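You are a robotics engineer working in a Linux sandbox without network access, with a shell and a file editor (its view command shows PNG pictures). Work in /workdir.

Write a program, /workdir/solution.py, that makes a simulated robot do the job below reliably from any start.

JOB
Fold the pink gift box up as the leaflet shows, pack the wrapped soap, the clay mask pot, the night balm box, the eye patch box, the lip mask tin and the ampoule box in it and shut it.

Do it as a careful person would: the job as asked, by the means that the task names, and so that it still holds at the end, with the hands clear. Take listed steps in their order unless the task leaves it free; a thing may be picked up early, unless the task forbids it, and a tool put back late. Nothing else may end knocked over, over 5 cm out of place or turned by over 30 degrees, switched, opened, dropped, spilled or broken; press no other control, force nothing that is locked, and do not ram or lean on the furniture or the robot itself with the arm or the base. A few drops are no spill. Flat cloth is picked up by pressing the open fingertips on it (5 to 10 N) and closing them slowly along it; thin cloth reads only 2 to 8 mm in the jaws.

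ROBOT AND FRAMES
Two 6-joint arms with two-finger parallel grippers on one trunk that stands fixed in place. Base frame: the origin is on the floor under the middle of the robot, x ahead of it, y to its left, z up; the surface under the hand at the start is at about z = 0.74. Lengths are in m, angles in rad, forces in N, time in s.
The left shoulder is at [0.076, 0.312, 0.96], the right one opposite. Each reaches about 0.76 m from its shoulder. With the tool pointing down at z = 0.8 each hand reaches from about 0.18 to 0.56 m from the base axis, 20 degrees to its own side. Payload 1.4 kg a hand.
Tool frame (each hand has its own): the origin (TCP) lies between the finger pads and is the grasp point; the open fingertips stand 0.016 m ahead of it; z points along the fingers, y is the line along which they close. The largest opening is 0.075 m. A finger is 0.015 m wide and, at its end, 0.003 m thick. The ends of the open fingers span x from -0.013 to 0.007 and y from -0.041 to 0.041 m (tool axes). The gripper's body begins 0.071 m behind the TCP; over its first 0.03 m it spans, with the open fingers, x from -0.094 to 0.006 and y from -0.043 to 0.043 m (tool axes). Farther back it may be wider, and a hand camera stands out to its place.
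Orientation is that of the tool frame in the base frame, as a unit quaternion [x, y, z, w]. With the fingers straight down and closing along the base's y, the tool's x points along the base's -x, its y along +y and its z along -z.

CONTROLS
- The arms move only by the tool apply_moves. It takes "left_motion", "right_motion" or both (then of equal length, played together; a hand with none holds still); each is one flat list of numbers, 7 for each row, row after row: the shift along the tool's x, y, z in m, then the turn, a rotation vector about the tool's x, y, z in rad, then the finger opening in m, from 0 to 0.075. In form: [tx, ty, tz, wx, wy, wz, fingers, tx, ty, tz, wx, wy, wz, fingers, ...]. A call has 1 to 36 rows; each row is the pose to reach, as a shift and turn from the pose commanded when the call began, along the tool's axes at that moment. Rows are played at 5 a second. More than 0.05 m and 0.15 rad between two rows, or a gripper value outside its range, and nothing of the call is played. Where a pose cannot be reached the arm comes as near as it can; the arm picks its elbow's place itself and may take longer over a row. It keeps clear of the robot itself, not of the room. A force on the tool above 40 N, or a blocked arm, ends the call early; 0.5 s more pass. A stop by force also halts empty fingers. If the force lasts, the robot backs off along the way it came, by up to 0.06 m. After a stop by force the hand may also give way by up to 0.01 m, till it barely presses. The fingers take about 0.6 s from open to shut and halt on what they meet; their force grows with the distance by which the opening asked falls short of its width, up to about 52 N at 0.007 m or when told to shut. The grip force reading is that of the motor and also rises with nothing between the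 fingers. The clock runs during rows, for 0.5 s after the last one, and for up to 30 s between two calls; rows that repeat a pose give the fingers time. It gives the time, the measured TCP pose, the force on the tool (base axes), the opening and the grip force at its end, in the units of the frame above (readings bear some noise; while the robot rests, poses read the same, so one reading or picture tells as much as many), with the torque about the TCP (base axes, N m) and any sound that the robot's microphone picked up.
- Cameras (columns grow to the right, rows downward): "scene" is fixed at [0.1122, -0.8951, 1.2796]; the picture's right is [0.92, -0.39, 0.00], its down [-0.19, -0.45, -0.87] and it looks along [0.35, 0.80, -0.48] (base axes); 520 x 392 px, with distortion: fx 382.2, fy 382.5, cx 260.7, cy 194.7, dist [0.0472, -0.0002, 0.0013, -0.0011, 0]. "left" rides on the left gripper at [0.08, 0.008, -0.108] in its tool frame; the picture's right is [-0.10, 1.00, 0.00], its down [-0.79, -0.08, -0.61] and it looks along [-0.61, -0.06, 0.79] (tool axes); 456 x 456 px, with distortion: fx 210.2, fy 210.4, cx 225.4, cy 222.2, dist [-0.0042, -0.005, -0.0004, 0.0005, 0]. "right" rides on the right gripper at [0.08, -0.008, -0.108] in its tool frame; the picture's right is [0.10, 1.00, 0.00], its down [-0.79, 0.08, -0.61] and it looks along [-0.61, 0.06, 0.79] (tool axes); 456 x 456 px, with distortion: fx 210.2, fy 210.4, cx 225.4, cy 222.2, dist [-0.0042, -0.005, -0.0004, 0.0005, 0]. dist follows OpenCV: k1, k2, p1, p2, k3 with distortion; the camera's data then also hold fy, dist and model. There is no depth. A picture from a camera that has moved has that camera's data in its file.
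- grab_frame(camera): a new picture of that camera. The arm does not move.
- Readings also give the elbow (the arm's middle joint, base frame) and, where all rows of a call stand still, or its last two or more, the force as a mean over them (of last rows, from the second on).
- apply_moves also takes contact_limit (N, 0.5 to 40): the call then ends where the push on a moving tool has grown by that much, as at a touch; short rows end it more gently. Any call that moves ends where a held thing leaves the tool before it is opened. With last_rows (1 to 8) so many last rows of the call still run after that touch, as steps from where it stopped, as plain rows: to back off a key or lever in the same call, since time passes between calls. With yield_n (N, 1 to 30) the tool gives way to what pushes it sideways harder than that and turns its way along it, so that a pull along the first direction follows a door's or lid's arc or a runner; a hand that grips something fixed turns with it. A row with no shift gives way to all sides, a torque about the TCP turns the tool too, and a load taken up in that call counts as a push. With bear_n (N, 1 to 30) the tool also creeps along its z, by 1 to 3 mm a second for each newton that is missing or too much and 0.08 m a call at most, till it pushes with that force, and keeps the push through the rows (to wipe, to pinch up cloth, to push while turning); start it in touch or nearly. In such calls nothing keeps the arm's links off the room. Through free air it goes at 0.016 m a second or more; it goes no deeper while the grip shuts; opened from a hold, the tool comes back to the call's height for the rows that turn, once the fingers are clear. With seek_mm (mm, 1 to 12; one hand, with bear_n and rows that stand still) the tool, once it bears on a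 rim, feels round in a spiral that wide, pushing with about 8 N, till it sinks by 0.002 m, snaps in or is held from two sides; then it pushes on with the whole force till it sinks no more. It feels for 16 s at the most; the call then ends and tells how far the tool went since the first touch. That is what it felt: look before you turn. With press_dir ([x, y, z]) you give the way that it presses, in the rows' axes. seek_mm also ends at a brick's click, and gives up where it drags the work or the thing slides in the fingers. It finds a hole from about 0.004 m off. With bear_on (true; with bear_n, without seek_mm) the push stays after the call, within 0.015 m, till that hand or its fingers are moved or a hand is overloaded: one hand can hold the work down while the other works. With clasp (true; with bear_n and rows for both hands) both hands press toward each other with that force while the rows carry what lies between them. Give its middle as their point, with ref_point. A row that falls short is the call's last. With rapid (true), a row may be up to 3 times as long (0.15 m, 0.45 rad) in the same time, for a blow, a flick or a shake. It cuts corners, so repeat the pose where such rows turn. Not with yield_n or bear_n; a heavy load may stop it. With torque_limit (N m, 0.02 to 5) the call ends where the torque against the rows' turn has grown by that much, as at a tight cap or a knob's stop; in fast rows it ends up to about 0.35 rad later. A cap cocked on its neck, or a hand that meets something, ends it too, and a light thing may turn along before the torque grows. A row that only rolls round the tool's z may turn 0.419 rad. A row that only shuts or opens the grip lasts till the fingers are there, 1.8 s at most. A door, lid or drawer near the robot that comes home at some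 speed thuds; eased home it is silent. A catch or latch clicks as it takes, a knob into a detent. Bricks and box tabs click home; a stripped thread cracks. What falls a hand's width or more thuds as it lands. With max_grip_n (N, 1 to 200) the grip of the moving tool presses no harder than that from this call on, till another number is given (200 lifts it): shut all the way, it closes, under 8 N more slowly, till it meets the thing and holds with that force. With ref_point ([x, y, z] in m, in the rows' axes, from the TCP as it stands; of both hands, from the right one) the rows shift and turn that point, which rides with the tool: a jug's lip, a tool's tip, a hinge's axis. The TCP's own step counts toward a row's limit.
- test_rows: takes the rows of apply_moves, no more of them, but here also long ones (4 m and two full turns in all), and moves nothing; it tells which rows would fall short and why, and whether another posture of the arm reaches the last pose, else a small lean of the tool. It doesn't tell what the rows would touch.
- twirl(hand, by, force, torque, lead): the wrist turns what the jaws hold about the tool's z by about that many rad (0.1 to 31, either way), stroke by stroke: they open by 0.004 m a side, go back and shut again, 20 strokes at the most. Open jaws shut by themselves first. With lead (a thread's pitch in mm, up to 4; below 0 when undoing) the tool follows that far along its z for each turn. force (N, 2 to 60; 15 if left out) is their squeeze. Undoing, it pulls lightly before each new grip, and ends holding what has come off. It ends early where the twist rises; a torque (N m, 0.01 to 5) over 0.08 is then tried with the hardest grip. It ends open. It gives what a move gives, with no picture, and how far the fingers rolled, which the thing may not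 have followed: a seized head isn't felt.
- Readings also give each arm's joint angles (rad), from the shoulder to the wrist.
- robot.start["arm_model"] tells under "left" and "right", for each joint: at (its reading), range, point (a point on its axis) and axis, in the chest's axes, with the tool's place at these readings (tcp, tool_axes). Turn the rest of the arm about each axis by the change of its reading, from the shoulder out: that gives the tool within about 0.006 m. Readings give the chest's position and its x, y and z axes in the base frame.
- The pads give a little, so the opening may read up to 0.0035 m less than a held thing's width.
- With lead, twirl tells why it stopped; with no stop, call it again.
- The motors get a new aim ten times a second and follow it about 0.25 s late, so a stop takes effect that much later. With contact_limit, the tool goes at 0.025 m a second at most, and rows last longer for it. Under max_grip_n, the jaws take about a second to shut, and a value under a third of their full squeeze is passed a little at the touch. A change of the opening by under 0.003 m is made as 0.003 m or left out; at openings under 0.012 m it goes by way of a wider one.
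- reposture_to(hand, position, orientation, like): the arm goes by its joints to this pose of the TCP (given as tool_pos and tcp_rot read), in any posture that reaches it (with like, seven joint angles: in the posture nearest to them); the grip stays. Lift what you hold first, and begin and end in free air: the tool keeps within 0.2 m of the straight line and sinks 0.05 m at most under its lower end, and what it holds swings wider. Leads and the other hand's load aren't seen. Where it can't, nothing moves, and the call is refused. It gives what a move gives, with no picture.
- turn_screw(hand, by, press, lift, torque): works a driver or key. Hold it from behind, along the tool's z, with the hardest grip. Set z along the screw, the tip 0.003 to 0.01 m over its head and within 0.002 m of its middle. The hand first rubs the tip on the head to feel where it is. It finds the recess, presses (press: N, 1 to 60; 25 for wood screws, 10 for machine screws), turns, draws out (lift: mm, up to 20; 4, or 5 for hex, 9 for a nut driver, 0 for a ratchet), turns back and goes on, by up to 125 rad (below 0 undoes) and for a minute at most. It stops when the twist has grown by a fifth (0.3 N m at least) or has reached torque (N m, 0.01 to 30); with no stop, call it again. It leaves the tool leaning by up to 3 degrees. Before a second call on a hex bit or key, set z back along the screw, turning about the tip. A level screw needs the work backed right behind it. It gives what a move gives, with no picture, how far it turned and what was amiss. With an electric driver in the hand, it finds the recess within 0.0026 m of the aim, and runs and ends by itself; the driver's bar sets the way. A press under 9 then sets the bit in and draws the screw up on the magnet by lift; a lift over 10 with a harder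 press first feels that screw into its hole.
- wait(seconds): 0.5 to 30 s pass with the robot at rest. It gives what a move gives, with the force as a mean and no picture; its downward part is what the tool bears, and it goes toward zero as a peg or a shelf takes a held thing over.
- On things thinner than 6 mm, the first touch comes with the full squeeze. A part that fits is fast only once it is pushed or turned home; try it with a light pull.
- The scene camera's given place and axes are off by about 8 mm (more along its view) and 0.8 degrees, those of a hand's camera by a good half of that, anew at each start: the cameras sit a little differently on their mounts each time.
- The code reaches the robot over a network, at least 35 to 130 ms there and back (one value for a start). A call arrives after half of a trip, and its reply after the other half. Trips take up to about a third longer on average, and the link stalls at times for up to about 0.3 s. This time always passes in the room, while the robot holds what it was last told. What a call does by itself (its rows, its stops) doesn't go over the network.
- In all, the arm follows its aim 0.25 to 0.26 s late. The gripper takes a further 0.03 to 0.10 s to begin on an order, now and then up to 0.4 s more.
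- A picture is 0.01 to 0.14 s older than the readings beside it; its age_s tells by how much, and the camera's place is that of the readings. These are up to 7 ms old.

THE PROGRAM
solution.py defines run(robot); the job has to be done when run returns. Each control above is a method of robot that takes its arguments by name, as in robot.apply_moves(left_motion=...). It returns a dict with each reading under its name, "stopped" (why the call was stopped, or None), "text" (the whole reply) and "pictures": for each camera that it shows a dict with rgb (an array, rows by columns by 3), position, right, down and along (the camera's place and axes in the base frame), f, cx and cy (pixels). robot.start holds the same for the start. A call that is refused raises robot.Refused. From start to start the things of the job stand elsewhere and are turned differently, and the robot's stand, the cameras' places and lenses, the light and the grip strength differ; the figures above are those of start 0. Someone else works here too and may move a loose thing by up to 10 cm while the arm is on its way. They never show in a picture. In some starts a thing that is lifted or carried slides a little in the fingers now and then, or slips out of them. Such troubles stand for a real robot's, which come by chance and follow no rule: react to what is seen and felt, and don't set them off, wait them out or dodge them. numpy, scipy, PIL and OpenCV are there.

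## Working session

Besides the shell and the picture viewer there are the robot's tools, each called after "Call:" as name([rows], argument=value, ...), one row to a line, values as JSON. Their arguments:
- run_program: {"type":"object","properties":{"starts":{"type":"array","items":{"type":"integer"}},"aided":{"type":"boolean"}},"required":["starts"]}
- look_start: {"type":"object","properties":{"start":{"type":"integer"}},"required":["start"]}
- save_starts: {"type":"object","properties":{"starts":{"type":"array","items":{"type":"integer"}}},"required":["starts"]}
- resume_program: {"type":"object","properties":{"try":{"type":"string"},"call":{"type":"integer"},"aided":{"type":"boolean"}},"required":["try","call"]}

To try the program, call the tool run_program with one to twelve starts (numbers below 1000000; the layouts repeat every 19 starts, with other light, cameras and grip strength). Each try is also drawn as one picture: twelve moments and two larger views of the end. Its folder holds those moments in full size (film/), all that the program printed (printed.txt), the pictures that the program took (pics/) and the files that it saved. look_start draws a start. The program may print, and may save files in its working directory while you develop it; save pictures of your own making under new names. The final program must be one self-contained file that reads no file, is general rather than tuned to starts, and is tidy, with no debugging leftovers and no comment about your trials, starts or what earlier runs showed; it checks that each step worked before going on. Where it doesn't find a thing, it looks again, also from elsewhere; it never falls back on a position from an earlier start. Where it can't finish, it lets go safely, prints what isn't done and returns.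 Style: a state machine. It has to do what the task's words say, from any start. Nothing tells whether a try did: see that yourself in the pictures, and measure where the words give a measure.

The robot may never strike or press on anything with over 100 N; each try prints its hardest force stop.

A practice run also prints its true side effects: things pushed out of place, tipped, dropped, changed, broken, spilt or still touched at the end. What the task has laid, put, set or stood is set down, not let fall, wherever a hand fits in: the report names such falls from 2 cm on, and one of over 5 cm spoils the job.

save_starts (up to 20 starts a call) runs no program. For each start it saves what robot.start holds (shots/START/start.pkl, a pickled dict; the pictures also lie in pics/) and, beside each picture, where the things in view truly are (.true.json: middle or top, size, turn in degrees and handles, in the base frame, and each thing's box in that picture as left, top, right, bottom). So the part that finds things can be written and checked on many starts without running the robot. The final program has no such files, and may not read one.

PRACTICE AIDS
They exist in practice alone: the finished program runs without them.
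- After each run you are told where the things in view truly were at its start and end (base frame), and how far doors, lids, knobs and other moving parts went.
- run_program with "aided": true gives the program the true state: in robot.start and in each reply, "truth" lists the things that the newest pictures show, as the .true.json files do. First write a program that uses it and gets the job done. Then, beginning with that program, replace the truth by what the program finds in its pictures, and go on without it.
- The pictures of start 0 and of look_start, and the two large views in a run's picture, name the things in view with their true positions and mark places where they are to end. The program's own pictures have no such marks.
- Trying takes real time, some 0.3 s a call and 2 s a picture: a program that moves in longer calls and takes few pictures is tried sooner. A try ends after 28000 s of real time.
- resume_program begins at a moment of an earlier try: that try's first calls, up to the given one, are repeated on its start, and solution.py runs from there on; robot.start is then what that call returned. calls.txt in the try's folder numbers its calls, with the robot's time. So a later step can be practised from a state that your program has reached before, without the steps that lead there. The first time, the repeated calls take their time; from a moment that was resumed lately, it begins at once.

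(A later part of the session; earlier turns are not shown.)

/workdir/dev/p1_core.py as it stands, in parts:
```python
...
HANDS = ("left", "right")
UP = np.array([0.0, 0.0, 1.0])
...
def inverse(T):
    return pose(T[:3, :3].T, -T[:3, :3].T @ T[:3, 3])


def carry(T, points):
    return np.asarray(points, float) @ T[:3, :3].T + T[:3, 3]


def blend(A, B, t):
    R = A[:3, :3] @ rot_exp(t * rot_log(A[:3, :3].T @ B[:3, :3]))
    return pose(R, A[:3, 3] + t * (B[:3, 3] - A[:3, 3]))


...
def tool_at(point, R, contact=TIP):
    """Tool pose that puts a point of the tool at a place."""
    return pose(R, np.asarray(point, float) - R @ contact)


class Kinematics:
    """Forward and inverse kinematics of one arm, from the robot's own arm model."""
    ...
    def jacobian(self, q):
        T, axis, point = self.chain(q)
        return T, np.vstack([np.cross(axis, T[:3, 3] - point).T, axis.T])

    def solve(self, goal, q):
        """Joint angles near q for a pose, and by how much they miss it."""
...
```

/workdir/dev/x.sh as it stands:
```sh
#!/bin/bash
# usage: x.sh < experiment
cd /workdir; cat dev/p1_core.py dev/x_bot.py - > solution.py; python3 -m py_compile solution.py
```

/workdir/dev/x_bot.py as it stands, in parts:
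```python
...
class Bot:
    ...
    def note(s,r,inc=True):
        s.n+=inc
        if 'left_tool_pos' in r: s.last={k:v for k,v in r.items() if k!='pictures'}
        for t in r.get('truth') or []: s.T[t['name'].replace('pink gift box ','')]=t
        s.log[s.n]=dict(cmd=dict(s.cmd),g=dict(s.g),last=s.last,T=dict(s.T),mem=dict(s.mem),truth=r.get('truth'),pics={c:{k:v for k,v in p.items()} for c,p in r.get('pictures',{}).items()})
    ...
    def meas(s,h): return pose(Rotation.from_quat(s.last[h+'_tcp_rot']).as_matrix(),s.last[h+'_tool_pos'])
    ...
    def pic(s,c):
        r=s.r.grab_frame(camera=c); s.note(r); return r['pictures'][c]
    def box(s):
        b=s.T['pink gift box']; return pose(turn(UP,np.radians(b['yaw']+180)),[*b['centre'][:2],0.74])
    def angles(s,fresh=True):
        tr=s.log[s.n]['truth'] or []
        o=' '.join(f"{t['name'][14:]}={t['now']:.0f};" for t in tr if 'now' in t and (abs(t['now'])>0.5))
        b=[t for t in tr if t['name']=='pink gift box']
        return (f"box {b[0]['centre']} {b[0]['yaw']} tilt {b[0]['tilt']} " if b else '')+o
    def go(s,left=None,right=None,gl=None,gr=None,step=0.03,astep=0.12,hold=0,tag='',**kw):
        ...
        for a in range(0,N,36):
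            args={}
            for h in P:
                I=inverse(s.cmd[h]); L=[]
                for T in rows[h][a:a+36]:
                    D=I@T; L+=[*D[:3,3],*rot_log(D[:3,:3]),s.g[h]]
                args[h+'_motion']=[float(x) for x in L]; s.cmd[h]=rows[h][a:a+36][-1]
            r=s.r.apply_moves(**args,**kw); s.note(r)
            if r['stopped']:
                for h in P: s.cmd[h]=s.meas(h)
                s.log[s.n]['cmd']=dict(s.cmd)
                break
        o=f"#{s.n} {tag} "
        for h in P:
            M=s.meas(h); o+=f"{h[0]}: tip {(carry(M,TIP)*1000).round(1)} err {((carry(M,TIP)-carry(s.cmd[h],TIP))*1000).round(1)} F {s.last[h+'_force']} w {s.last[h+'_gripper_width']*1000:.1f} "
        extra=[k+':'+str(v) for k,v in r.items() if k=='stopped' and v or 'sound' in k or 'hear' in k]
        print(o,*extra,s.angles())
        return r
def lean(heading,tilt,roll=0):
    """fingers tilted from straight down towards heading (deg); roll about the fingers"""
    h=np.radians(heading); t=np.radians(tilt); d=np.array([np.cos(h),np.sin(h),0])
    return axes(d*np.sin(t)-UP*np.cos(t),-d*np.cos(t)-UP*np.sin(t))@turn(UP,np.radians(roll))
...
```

Call:
run_program(starts=[0], aided=true)

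```text
start 0: the program ran to its end; ended at 77 s after 51 calls; force stops 0; side effects: none; picture: runs/006_start0/film.png
truly, at the start (base frame, m): pink gift box middle [0.423, -0.202, 0.741], turned -176.0 degrees; wrapped soap middle [0.517, 0.177, 0.755], turned -103.0 degrees; pink gift box inside top [0.423, -0.203, 0.742], turned -176.0 degrees; clay mask pot middle [0.505, 0.088, 0.755], turned -86.0 degrees; night balm box middle [0.585, 0.077, 0.755], turned -104.0 degrees; eye patch box middle [0.438, 0.188, 0.754], turned -94.0 degrees; lip mask tin middle [0.426, 0.099, 0.753], turned -107.0 degrees; ampoule box middle [0.597, 0.166, 0.753], turned -95.0 degrees; pink gift box right front ear middle [0.294, -0.11, 0.741], turned to -0.0 degrees (shut 90.0, open 0.0); pink gift box inner wall middle [0.411, -0.045, 0.741], turned to -0.0 degrees (shut 90.0, open 0.0); pink gift box wall top middle [0.414, -0.073, 0.741], turned to -0.0 degrees (shut 90.0, open 0.0); pink gift box front wall middle [0.416, -0.101, 0.741], turned to -0.0 degrees (shut 90.0, open 0.0); pink gift box right side middle [0.301, -0.211, 0.741], turned to 0.0 degrees (shut 90.0, open 0.0); pink gift box right back ear middle [0.309, -0.31, 0.741], turned to 0.0 degrees (shut 90.0, open 0.0); pink gift box left front ear middle [0.537, -0.092, 0.741], turned to -0.0 degrees (shut 90.0, open 0.0); pink gift box back wall middle [0.43, -0.302, 0.741], turned to -0.0 degrees (shut 90.0, open 0.0)
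truly, at the end (base frame, m): pink gift box middle [0.424, -0.182, 0.741], turned -176.0 degrees; wrapped soap middle [0.517, 0.177, 0.755], turned -103.0 degrees; pink gift box inside top [0.424, -0.183, 0.742], turned -176.0 degrees; clay mask pot middle [0.505, 0.088, 0.755], turned -86.0 degrees; night balm box middle [0.585, 0.077, 0.755], turned -104.0 degrees; eye patch box middle [0.438, 0.188, 0.754], turned -94.0 degrees; lip mask tin middle [0.426, 0.099, 0.753], turned -107.0 degrees; ampoule box middle [0.597, 0.166, 0.753], turned -95.0 degrees; pink gift box back wall middle [0.431, -0.282, 0.741], turned to -0.0 degrees (shut 90.0, open 0.0); pink gift box left side middle [0.545, -0.173, 0.741], turned to 0.0 degrees (shut 90.0, open 0.0); pink gift box left back ear middle [0.552, -0.273, 0.741], turned to 0.0 degrees (shut 90.0, open 0.0); pink gift box front wall middle [0.416, -0.081, 0.741], turned to 0.0 degrees (shut 90.0, open 0.0); pink gift box right side middle [0.302, -0.191, 0.741], turned to 0.0 degrees (shut 90.0, open 0.0); pink gift box lid middle [0.438, -0.379, 0.741], turned to 0.0 degrees (shut 90.0, open 0.0); pink gift box right back ear middle [0.309, -0.29, 0.741], turned to 0.0 degrees (shut 90.0, open 0.0); pink gift box wall top middle [0.414, -0.053, 0.741], turned to 0.0 degrees (shut 90.0, open 0.0)
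truly, parts that move: pink gift box right front ear turns from 90 (shut) to 0 (open) degrees: -0 at the start, -0 to -0 on the way, 0 at the end; pink gift box inner wall turns from 90 (shut) to 0 (open) degrees: -0 at the start, -0 to -0 on the way, 0 at the end; pink gift box wall top turns from 90 (shut) to 0 (open) degrees: -0 at the start, -0 to -0 on the way, 0 at the end; pink gift box front wall turns from 90 (shut) to 0 (open) degrees: -0 at the start, -0 to -0 on the way, 0 at the end; pink gift box right side turns from 90 (shut) to 0 (open) degrees: 0 at the start, 0 to 0 on the way, 0 at the end; pink gift box right back ear turns from 90 (shut) to 0 (open) degrees: 0 at the start, 0 to 0 on the way, 0 at the end; pink gift box left front ear turns from 90 (shut) to 0 (open) degrees: -0 at the start, -0 to -0 on the way, -0 at the end; pink gift box back wall turns from 90 (shut) to 0 (open) degrees: -0 at the start, -0 to -0 on the way, -0 at the end
 0.0  box [0.424, -0.198, 0.741] -177.0 tilt 0 
#33  r: tip [ 450.  -249.2  740.9] err [-0.   0.8 -4.1] F [-0.9, 0.8, 6.5] w 0.0  box [0.424, -0.198, 0.741] -177.0 tilt 0 
#34  r: tip [ 449.7 -249.5  740.6] err [-0.3  0.5 -3.4] F [-0.3, 0.4, 8.3] w 0.0  box [0.424, -0.198, 0.741] -177.0 tilt 0 
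#35  r: tip [ 449.7 -249.5  740.6] err [-0.3  0.5 -2.4] F [-0.6, 0.6, 9.1] w 0.0  box [0.424, -0.198, 0.741] -177.0 tilt 0 
#36  r: tip [ 449.6 -249.5  740.4] err [-0.4  0.5 -1.6] F [0.1, 0.8, 11.4] w 0.0  box [0.424, -0.198, 0.741] -177.0 tilt 0 
#37  r: tip [ 449.5 -249.5  740.2] err [-0.5  0.5 -0.8] F [0.1, 0.1, 12.4] w 0.0  box [0.424, -0.198, 0.741] -177.0 tilt 0 
#38  r: tip [ 449.7 -249.6  740. ] err [-0.3  0.4  0. ] F [-3.8, -1.0, 13.9] w 0.0  box [0.424, -0.198, 0.741] -177.0 tilt 0 
#39  r: tip [ 449.6 -249.7  739.7] err [-0.4  0.3  0.7] F [-2.0, -0.4, 15.1] w 0.0  box [0.424, -0.198, 0.741] -177.0 tilt 0 
[ 0.4496 -0.2497  0.7397] [-2.0, 0.1, 16.3]
[ 0.4496 -0.2497  0.7397] [-1.4, -0.2, 16.2]
#42  r: tip [ 449.7 -249.6  739.9] err [-0.3  0.4 -0.1] F [-0.1, -0.3, 15.2] w 0.0  box [0.424, -0.198, 0.741] -177.0 tilt 0 
#43  r: tip [ 449.7 -249.5  740.2] err [-0.3  0.5 -0.8] F [0.4, 0.5, 13.1] w 0.0  box [0.424, -0.198, 0.741] -177.0 tilt 0 
#44  r: tip [ 449.8 -249.1  740.5] err [-0.2  0.9 -1.5] F [5.0, 0.9, 11.9] w 0.0  box [0.424, -0.198, 0.741] -177.0 tilt 0 
#45  r: tip [ 450.  -249.1  740.7] err [-0.   0.9 -2.3] F [-2.7, 0.5, 9.3] w 0.0  box [0.424, -0.198, 0.741] -177.0 tilt 0 
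#46  r: tip [ 450.5 -248.3  744.5] err [  0.5   1.7 -10.5] F [3.7, 0.2, -2.0] w 0.0  box [0.424, -0.198, 0.741] -177.0 tilt 0 
#47  r: tip [ 449.9 -249.   742.4] err [0. 0. 0.] F [2.1, -0.3, -0.7] w 0.0  stopped:stopped in row 4 (right hand): the force on the tool changed by as much as was asked; the commanded pose now lies on the row's line, as far along as the tool got box [0.424, -0.198, 0.741] -177.0 tilt 0 
time: 69.7

#48  r: tip [ 450.8 -250.5  746.3] err [ 0.8 -0.5 -1.7] F [3.3, 0.7, -2.9] w 0.0  box [0.424, -0.198, 0.741] -177.0 tilt 0 
#49  r: tip [ 449.5 -250.3  743.6] err [-0.5 -0.3 -4.4] F [0.9, 0.3, 1.6] w 0.0  box [0.424, -0.198, 0.741] -177.0 tilt 0 
time: 73.4
 : [[1.0, 0.0, 0.0], [0.0, 1.0, 0.0], [0.0, 0.0, 1.0]]
#50  r: tip [ 449.3 -225.1  741.3] err [-0.7 -5.1 -6.7] F [-5.3, -2.2, 3.8] w 0.0  box [0.424, -0.182, 0.741] -176.0 tilt 0 
#51  r: tip [ 450.  -221.9  758.2] err [ -0.   -1.9 -11.8] F [0.8, 0.3, -2.9] w 0.0  box [0.424, -0.182, 0.741] -176.0 tilt 0
```

```bash
cd /workdir; cut -c1-330 $(ls -d runs/* | tail -1)/printed.txt | sed 's/box \[0.42., -0.20., 0.741\] -176.0 tilt 0//'
```

```text
#1  r: tip [ 299.1 -251.3  801.8] err [-0.9 -1.3  1.8] F [-0.5, 0.3, 2.2] w 0.0   
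#2  r: tip [ 299.3 -251.   751.9] err [-0.7 -1.   1.9] F [0.6, -0.6, 2.6] w 0.0   
#3  r: tip [ 299.3 -251.1  750.4] err [-0.7 -1.1  1.4] F [0.7, 0.0, 2.6] w 0.0   
#4  r: tip [ 299.5 -251.2  749.4] err [-0.5 -1.2  1.4] F [-1.3, -1.3, 2.4] w 0.0   
#5  r: tip [ 299.5 -251.2  748.7] err [-0.5 -1.2  1.7] F [-0.4, 1.0, 2.4] w 0.0   
#6  r: tip [ 299.4 -251.2  747.2] err [-0.6 -1.2  1.2] F [-0.5, 0.4, 2.0] w 0.0   
#7  r: tip [ 299.6 -251.2  746.3] err [-0.4 -1.2  1.3] F [1.1, 0.9, 2.5] w 0.0   
#8  r: tip [ 299.5 -251.1  745.2] err [-0.5 -1.1  1.2] F [-0.1, 0.7, 2.7] w 0.0   
#9  r: tip [ 299.7 -251.1  744.4] err [-0.3 -1.1  1.4] F [-1.3, 0.6, 2.0] w 0.0   
#10  r: tip [ 299.8 -251.2  742.9] err [-0.2 -1.2  0.9] F [-0.4, -0.1, 1.2] w 0.0   
#11  r: tip [ 299.8 -251.1  742. ] err [-0.2 -1.1  1. ] F [-0.8, -0.5, 2.2] w 0.0   
#12  r: tip [ 299.9 -251.2  741.5] err [-0.1 -1.2  1.5] F [-0.3, -0.4, 3.5] w 0.0   
#13  r: tip [ 299.8 -251.2  741.3] err [-0.2 -1.2  2.3] F [-0.4, -0.5, 6.0] w 0.0   
#14  r: tip [ 299.7 -251.2  741. ] err [-0.3 -1.2  3. ] F [-2.1, 0.0, 11.4] w 0.0   
[ 0.2996 -0.2512  0.741 ] [-1.4, 0.3, 10.5]
[ 0.2996 -0.2512  0.741 ] [-0.5, -0.3, 11.0]
#17  r: tip [ 299.7 -251.2  741.2] err [-0.3 -1.2  2.2] F [0.3, -0.7, 8.9] w 0.0   
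#18  r: tip [ 299.9 -251.1  741.5] err [-0.1 -1.1  1.5] F [0.8, 0.3, 4.8] w 0.0   
#19  r: tip [ 299.9 -251.1  741.7] err [-0.1 -1.1  0.7] F [0.9, 0.8, 1.8] w 0.0   
#20  r: tip [ 299.9 -251.1  742. ] err [-0.1 -1.1  0. ] F [1.7, 0.3, -2.2] w 0.0   
#21  r: tip [ 300.6 -250.7  753.7] err [ 0.6 -0.7 -1.3] F [0.8, 0.3, -3.6] w 0.0   
#22  r: tip [ 299.5 -251.   752.3] err [0. 0. 0.] F [0.7, -0.5, -1.7] w 0.0  stopped:stopped in row 3 (right hand): the force on the tool changed by as much as was asked; the commanded pose now lies on the row's line, as far along as the tool got  
time: 32.0

#23  r: tip [ 300.  -250.2  750.3] err [ 0.  -0.2  2.3] F [0.3, -0.2, 1.5] w 0.0   
#24  r: tip [ 299.3 -250.5  745.5] err [-0.7 -0.5 -2.5] F [-2.6, 0.2, 1.9] w 0.0   
time: 35.6
 : [[1.0, 0.0, 0.0], [0.0, 1.0, 0.0], [0.0, 0.0, 1.0]]
#25  r: tip [ 298.9 -223.1  741.4] err [-1.1 -3.1 -6.6] F [-2.3, -3.4, 3.1] w 0.0  box [0.424, -0.198, 0.741] -177.0 tilt 0 
#26  r: tip [ 300.6 -221.1  760.8] err [ 0.6 -1.1 -9.2] F [0.9, -0.3, -2.0] w 0.0  box [0.424, -0.198, 0.741] -177.0 tilt 0 
#27  r: tip [ 450.9 -248.6  792.8] err [ 0.9  1.4 -7.2] F [-5.6, -0.1, 1.0] w 0.0  box [0.424, -0.198, 0.741] -177.0 tilt 0 
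#28  r: tip [ 450.  -249.1  744.3] err [-0.   0.9 -5.7] F [-0.5, -0.4, 2.1] w 0.0  box [0.424, -0.198, 0.741] -177.0 tilt 0 
#29  r: tip [ 450.  -249.3  743.3] err [ 0.   0.7 -5.7] F [-0.9, 0.1, 2.3] w 0.0  box [0.424, -0.198, 0.741] -177.0 tilt 0 
#30  r: tip [ 450.1 -249.3  742. ] err [ 0.1  0.7 -6. ] F [-0.6, 0.7, 1.5] w 0.0  box [0.424, -0.198, 0.741] -177.0 tilt 0 
#31  r: tip [ 450.1 -249.2  741.3] err [ 0.1  0.8 -5.7] F [-1.2, -0.3, 3.6] w 0.0  box [0.424, -0.198, 0.741] -177.0 tilt 0 
#32  r: tip [ 450.  -249.2  741.1] err [-0.   0.8 -4.9] F [-1.0, 0.1, 5.5] w 0.0  box [0.424, -0.198, 0.741] -177.0 tilt 0 
#33  r: tip [ 450.  -249.2  740.9] err [-0.   0.8 -4.1] F [-0.9, 0.8, 6.5] w 0.0  box [0.424, -0.198, 0.741] -177.0 tilt 0 
#34  r: tip [ 449.7 -249.5  740.6] err [-0.3  0.5 -3.4] F [-0.3, 0.4, 8.3] w 0.0  box [0.424, -0.198, 0.741] -177.0 tilt 0 
#35  r: tip [ 449.7 -249.5  740.6] err [-0.3  0.5 -2.4] F [-0.6, 0.6, 9.1] w 0.0  box [0.424, -0.198, 0.741] -177.0 tilt 0 
#36  r: tip [ 449.6 -249.5  740.4] err [-0.4  0.5 -1.6] F [0.1, 0.8, 11.4] w 0.0  box [0.424, -0.198, 0.741] -177.0 tilt 0 
#37  r: tip [ 449.5 -249.5  740.2] err [-0.5  0.5 -0.8] F [0.1, 0.1, 12.4] w 0.0  box [0.424, -0.198, 0.741] -177.0 tilt 0 
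#38  r: tip [ 449.7 -249.6  740. ] err [-0.3  0.4  0. ] F [-3.8, -1.0, 13.9] w 0.0  box [0.424, -0.198, 0.741] -177.0 tilt 0 
#39  r: tip [ 449.6 -249.7  739.7] err [-0.4  0.3  0.7] F [-2.0, -0.4, 15.1] w 0.0  box [0.424, -0.198, 0.741] -177.0 tilt 0 
[ 0.4496 -0.2497  0.7397] [-2.0, 0.1, 16.3]
[ 0.4496 -0.2497  0.7397] [-1.4, -0.2, 16.2]
#42  r: tip [ 449.7 -249.6  739.9] err [-0.3  0.4 -0.1] F [-0.1, -0.3, 15.2] w 0.0  box [0.424, -0.198, 0.741] -177.0 tilt 0 
#43  r: tip [ 449.7 -249.5  740.2] err [-0.3  0.5 -0.8] F [0.4, 0.5, 13.1] w 0.0  box [0.424, -0.198, 0.741] -177.0 tilt 0 
#44  r: tip [ 449.8 -249.1  740.5] err [-0.2  0.9 -1.5] F [5.0, 0.9, 11.9] w 0.0  box [0.424, -0.198, 0.741] -177.0 tilt 0 
#45  r: tip [ 450.  -249.1  740.7] err [-0.   0.9 -2.3] F [-2.7, 0.5, 9.3] w 0.0  box [0.424, -0.198, 0.741] -177.0 tilt 0 
#46  r: tip [ 450.5 -248.3  744.5] err [  0.5   1.7 -10.5] F [3.7, 0.2, -2.0] w 0.0  box [0.424, -0.198, 0.741] -177.0 tilt 0 
#47  r: tip [ 449.9 -249.   742.4] err [0. 0. 0.] F [2.1, -0.3, -0.7] w 0.0  stopped:stopped in row 4 (right hand): the force on the tool changed by as much as was asked; the commanded pose now lies on the row's line, as far along as the tool got box [0.424, -0.198, 0.741] -177.0 tilt 0 
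time: 69.7

#48  r: tip [ 450.8 -250.5  746.3] err [ 0.8 -0.5 -1.7] F [3.3, 0.7, -2.9] w 0.0  box [0.424, -0.198, 0.741] -177.0 tilt 0 
#49  r: tip [ 449.5 -250.3  743.6] err [-0.5 -0.3 -4.4] F [0.9, 0.3, 1.6] w 0.0  box [0.424, -0.198, 0.741] -177.0 tilt 0 
time: 73.4
 : [[1.0, 0.0, 0.0], [0.0, 1.0, 0.0], [0.0, 0.0, 1.0]]
#50  r: tip [ 449.3 -225.1  741.3] err [-0.7 -5.1 -6.7] F [-5.3, -2.2, 3.8] w 0.0  box [0.424, -0.182, 0.741] -176.0 tilt 0 
#51  r: tip [ 450.  -221.9  758.2] err [ -0.   -1.9 -11.8] F [0.8, 0.3, -2.9] w 0.0  box [0.424, -0.182, 0.741] -176.0 tilt 0 
```

```bash
cd /workdir; cat > dev/an2.py <<'EOF'
exec(open('/workdir/dev/p1_core.py').read()); import pickle
np.set_printoptions(linewidth=200,suppress=True,precision=2)
for st in (0,5):
  L=pickle.load(open(f'runs/003_start{st}/log.pkl','rb')); S=pickle.load(open(f'shots/{st}/start.pkl','rb'))
  for h in HANDS:
    K=Kinematics(S,h); E=[];T=[]
    for e in L[:45]:
        q=np.array(e['r'][h+'_joint angles'])[K.JOINTS]; _,J=K.jacobian(q)
        E.append(q-e['qc'][h]); T.append(J.T@np.r_[e['r'][h+'_force'],e['r'][h+'_ft_torque']])
    E=np.array(E);T=np.array(T)
    print(st,h)
    for j in range(6):
        c=np.polyfit(T[:,j],E[:,j],1); print('  j',j,'kp %.1f off %.1f res %.1f mrad  sd(E) %.1f sd(T) %.3f  kp2 %.1f'%(1/c[0],c[1]*1e3,np.std(E[:,j]-np.polyval(c,T[:,j]))*1e3,E[:,j].std()*1e3,T[:,j].std(),np.polyfit(E[:,j],T[:,j],1)[0]))
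L=pickle.load(open('runs/006_start0/log.pkl','rb')); K=Kinematics(L[0]['start'],'right'); h='right'
for n in list(range(9,21))+list(range(29,46)):
    r=L[n]['last'];q=np.array(r[h+'_joint angles'])[K.JOINTS]; _,J=K.jacobian(q); qc=K.solve(L[n]['cmd'][h],q)[0]
    print(n,(q-qc)*1000,J.T@np.r_[r[h+'_force'],r[h+'_ft_torque']])
EOF
python3 dev/an2.py; ls -la --time-style=full-iso runs/006_start0 | cut -c30-
```

```text
0 left
  j 0 kp 151.1 off 0.2 res 1.9 mrad  sd(E) 2.3 sd(T) 0.185  kp2 43.0
  j 1 kp 151.0 off -0.3 res 3.8 mrad  sd(E) 5.0 sd(T) 0.477  kp2 61.3
  j 2 kp 436.2 off 0.4 res 2.8 mrad  sd(E) 3.2 sd(T) 0.638  kp2 92.1
  j 3 kp -459.4 off 1.0 res 7.2 mrad  sd(E) 7.3 sd(T) 0.486  kp2 -9.7
  j 4 kp -52.6 off 0.8 res 9.0 mrad  sd(E) 9.2 sd(T) 0.102  kp2 -2.3
  j 5 kp 7.8 off 1.4 res 5.3 mrad  sd(E) 11.3 sd(T) 0.078  kp2 6.1
0 right
  j 0 kp 152.9 off 0.0 res 2.1 mrad  sd(E) 2.5 sd(T) 0.194  kp2 40.1
  j 1 kp 164.0 off 0.5 res 3.5 mrad  sd(E) 4.4 sd(T) 0.444  kp2 61.3
  j 2 kp 608.9 off 0.6 res 3.2 mrad  sd(E) 3.4 sd(T) 0.678  kp2 64.2
  j 3 kp -158.1 off -0.5 res 8.9 mrad  sd(E) 9.4 sd(T) 0.488  kp2 -17.1
  j 4 kp -72.1 off 1.7 res 10.3 mrad  sd(E) 10.4 sd(T) 0.103  kp2 -1.3
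  j 5 kp 9.0 off -1.8 res 6.4 mrad  sd(E) 9.9 sd(T) 0.068  kp2 5.2
5 left
  j 0 kp 200.1 off -0.1 res 1.8 mrad  sd(E) 2.0 sd(T) 0.192  kp2 46.0
  j 1 kp 135.8 off 0.2 res 4.1 mrad  sd(E) 5.0 sd(T) 0.401  kp2 46.9
  j 2 kp 1270.6 off 0.6 res 3.2 mrad  sd(E) 3.2 sd(T) 0.730  kp2 40.8
  j 3 kp -307.9 off 0.8 res 9.8 mrad  sd(E) 9.9 sd(T) 0.552  kp2 -10.1
  j 4 kp -76.8 off 0.3 res 9.8 mrad  sd(E) 9.9 sd(T) 0.107  kp2 -1.5
  j 5 kp 8.3 off -0.7 res 5.0 mrad  sd(E) 11.3 sd(T) 0.084  kp2 6.7
5 right
  j 0 kp 435.1 off -0.1 res 1.7 mrad  sd(E) 1.8 sd(T) 0.171  kp2 21.0
  j 1 kp 138.2 off -0.0 res 4.1 mrad  sd(E) 5.3 sd(T) 0.467  kp2 56.0
  j 2 kp 666.6 off 0.7 res 3.3 mrad  sd(E) 3.5 sd(T) 0.753  kp2 68.2
  j 3 kp -304.5 off 0.1 res 9.7 mrad  sd(E) 9.8 sd(T) 0.533  kp2 -9.7
  j 4 kp -65.9 off 1.3 res 10.4 mrad  sd(E) 10.5 sd(T) 0.093  kp2 -1.2
  j 5 kp 7.8 off -1.0 res 5.7 mrad  sd(E) 11.1 sd(T) 0.074  kp2 5.7
9 [-1.49 -4.52 -0.12  7.09  3.26  3.58] [ 0.18 -0.16  0.35  0.43 -0.11  0.06]
10 [-1.49 -2.88 -0.76  5.09  3.26  3.58] [-0.   -0.15  0.08  0.19  0.03 -0.  ]
11 [-1.49 -2.24 -1.39  6.09  3.26  3.58] [-0.1  -0.24  0.22  0.38  0.07 -0.  ]
12 [-1.49 -4.6  -2.03  8.08  3.26  3.58] [-0.12 -0.64 -0.15  0.31  0.05  0.02]
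13 [-1.49 -5.98 -2.64 10.07  3.26  3.58] [-0.11 -1.24 -0.43  0.39  0.05 -0.01]
14 [-1.49 -9.34 -3.27 14.06  3.26  3.58] [ 0.04 -2.21 -0.4   0.93 -0.11  0.06]
15 [-1.49 -9.34 -3.27 14.06  3.26  3.58] [ 0.1  -2.13 -0.61  0.74 -0.11  0.05]
16 [-1.49 -9.34 -3.27 14.06  3.26  3.58] [-0.05 -2.43 -1.03  0.55 -0.   -0.01]
17 [-1.49 -5.98 -2.64 12.06  3.26  3.58] [-0.2  -2.14 -1.16  0.24  0.13 -0.01]
18 [-1.49 -2.61 -2.01  8.07  3.26  3.58] [-0.01 -1.29 -0.94 -0.03 -0.01  0.05]
19 [-1.49 -1.24 -1.39  6.08  3.26  3.58] [ 0.12 -0.66 -0.7  -0.22 -0.07  0.07]
20 [-1.49  1.11 -0.76  2.09  3.26  3.58] [-0.03  0.09 -0.57 -0.57  0.06  0.03]
29 [  4.13  10.97   5.11 -15.63   5.27   5.2 ] [ 0.02 -0.64 -0.03  0.35  0.04  0.06]
30 [  4.13  12.94   4.4  -16.89   5.27   5.2 ] [ 0.23 -0.38  0.01  0.26 -0.1   0.1 ]
31 [  4.13  12.91   3.71 -16.16   5.27   5.2 ] [-0.09 -1.04 -0.1   0.51  0.06  0.02]
32 [  4.13  10.86   3.03 -13.43   5.27   5.2 ] [ 0.07 -1.79 -0.51  0.54 -0.01  0.02]
33 [  4.13   8.8    2.37 -10.72   5.27   5.2 ] [ 0.32 -2.31 -0.86  0.43 -0.13  0.07]
34 [ 4.13  7.82  1.57 -7.91  5.26  5.2 ] [ 0.15 -3.04 -1.31  0.43 -0.06  0.04]
35 [ 4.13  5.72  1.   -5.24  5.26  5.2 ] [ 0.22 -3.33 -1.4   0.48 -0.08  0.06]
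36 [ 4.13  3.62  0.42 -2.56  5.26  5.2 ] [ 0.3  -4.29 -2.01  0.46 -0.14  0.04]
37 [ 4.13  1.51 -0.16 -0.89  3.26  5.2 ] [ 0.01 -4.62 -2.13  0.54 -0.02  0.02]
38 [ 2.12  3.39 -4.7   4.76  3.25  5.2 ] [-0.23 -4.45 -0.97  1.49  0.11 -0.02]
39 [ 2.12  1.29 -5.27  7.43  3.26  4.2 ] [-0.15 -5.28 -1.87  1.1   0.02  0.07]
40 [ 2.12  1.29 -5.27  7.43  3.26  4.2 ] [ 0.1  -5.77 -2.13  1.11 -0.07  0.04]
41 [ 2.12  1.29 -5.26  9.42  2.25  4.2 ] [-0.01 -5.79 -2.26  1.02 -0.02 -0.01]
42 [ 2.12  3.39 -4.69  6.75  2.25  4.2 ] [-0.14 -5.69 -2.58  0.66  0.03  0.02]
43 [ 2.12  5.5  -4.13  4.08  2.25  4.2 ] [ 0.13 -5.04 -2.45  0.42 -0.08  0.06]
44 [ 2.12  5.6  -1.56 -0.59  2.26  4.2 ] [ 0.06 -5.43 -3.88 -0.65 -0.07  0.08]
45 [ 2.12  7.69 -2.97 -3.26  2.26  4.19] [ 0.28 -2.95 -0.62  1.03 -0.13  0.07]

096 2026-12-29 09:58:03.153276299 +0000 .
096 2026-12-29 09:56:19.505271927 +0000 ..
079 1970-01-01 00:00:00.000000000 +0000 calls.txt
096 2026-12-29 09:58:03.141276299 +0000 film
384 1970-01-01 00:00:00.000000000 +0000 film.png
656 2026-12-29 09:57:56.473276017 +0000 log.pkl
096 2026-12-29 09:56:19.872675534 +0000 pics
502 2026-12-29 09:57:56.469353785 +0000 printed.txt
472 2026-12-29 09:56:19.510012025 +0000 solution.py
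```

```bash
cd /workdir; for d in runs/00[2-5]*; do echo $d $(stat -c '%y' $d/solution.py | cut -c12-19) $(stat -c '%y' $d/printed.txt| cut -c12-19) $(stat -c '%y' $d/film| cut -c12-19) $(tail -1 $d/calls.txt); done; stat -c '%y' runs/003*/log.pkl
```

```text
runs/002_start0 09:46:46 09:47:10 09:47:16 23 23.0 s grab_frame
runs/003_start0 09:48:45 09:48:46 09:50:22 90 110.7 s apply_moves
runs/003_start5 09:48:45 09:48:45 09:50:28 90 107.8 s apply_moves
runs/004_start0 09:52:24 09:53:10 09:53:17 33 44.8 s grab_frame
runs/005_start0 09:54:19 09:55:18 09:55:32 39 48.6 s wait
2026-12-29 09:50:16.205256604 +0000
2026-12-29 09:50:22.094488711 +0000
```

```bash
cd /workdir; python3 - <<'EOF'
s=open('dev/x_bot.py').read()
s=s.replace("""            if r['stopped']:
                for h in P: s.cmd[h]=s.meas(h)
""","""            if r['stopped']:
                for h in P:
                    M=s.meas(h)
                    if "row's line" in r['stopped']:
                        pts=[blend(A,Bq,t) for A,Bq in zip([inverse(I0[h])]+rows[h][a:a+35],rows[h][a:a+36]) for t in np.linspace(0,1,11)]
                        s.cmd[h]=min(pts,key=lambda T:np.linalg.norm(T[:3,3]-M[:3,3]))
                    else: s.cmd[h]=M
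""").replace("args={}\n","args={}; I0={h:inverse(s.cmd[h]) for h in P}\n")
s=s.replace("k+':'+str(v)","k+':'+str(v)[:70]")
s+='''
ST=int(os.getcwd().split('start')[-1].split('_')[0]) if 'start' in os.getcwd() else 0
def touch(b,h,depth=0.02,limit=5):
    T=b.cmd[h].copy(); T[2,3]-=depth
    b.go(**{h:T},step=0.002,contact_limit=limit,tag='touch')
    return b.meas(h)
def shift(T,d): 
    T=T.copy(); T[:3,3]+=d; return T
def down(b,h): return [float(x) for x in b.cmd[h][:3,:3].T@-UP]
'''
open('dev/x_bot.py','w').write(s)
EOF
cat > dev/last.sh <<'EOF'
#!/bin/bash
# print outputs of the last run
cd /workdir; n=$(ls runs | tail -1 | cut -c1-3)
for d in runs/${n}_*; do echo == $d; cut -c1-${1:-230} $d/printed.txt | sed 's/ tilt 0 / /' | tail -n ${2:-200}; done
EOF
chmod +x dev/last.sh
dev/x.sh <<'EOF'
def main(b):
    B=b.box(); P=lambda u,v,z: carry(B,np.array([u,v,z])/1000)
    RL=lean(-55,30,0); g=0.075
    if ST==0: RR=lean(4,25,90); s=-1; low=np.array([0.002,-0.039,0.016])
    if ST==19: RR=lean(4,6,90); s=-1; low=np.array([0.002,-0.039,0.016])
    if ST==38: RR=lean(4,40,90); s=-1; low=np.array([0.002,0,0.016]); g=0
    if ST==18: RR=lean(4,0,0); s=1; low=np.array([0.002,0,0.016]); g=0
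    if ST==37: RR=lean(4,-15,0); s=1; low=np.array([0.002,0,0.016]); g=0
    b.go(left=tool_at(P(-s*30,60,100),RL),right=tool_at(P(s*158,-20,100),RR,low),gl=0.0,gr=g)
    b.go(left=tool_at(P(-s*30,60,12),RL),right=tool_at(P(s*158,-20,12),RR,low),hold=1)
    touch(b,'left'); b.go(left=shift(b.cmd['left'],[0,0,-0.008]))
    M=touch(b,'right'); print('table at',carry(M,low)); z0=(carry(M,low)[2]-0.74)*1000
    b.go(right=tool_at(P(s*138,-20,z0),RR,low),step=0.002,bear_n=1,press_dir=down(b,'right'));print(carry(inverse(B)@b.meas('right'),low)*1000)
    b.pic('right'); b.pic('scene')
    for a in (5,10,15,20,30,45,60,90,120):
        r=42; a=np.radians(a)
        b.go(right=tool_at(P(s*(96+r*np.cos(a)),-20,z0+r*np.sin(a)),RR,low),step=0.003);print(carry(inverse(B)@b.meas('right'),low)*1000)
        if round(np.degrees(a)) in (20,90): b.pic('scene'); b.pic('right')
    b.go(right=tool_at(P(s*150,-20,75),RR,low),step=0.01); b.pic('scene')
    b.note(b.r.wait(seconds=5)); print(b.angles())
EOF
```

```text
(no output)
```

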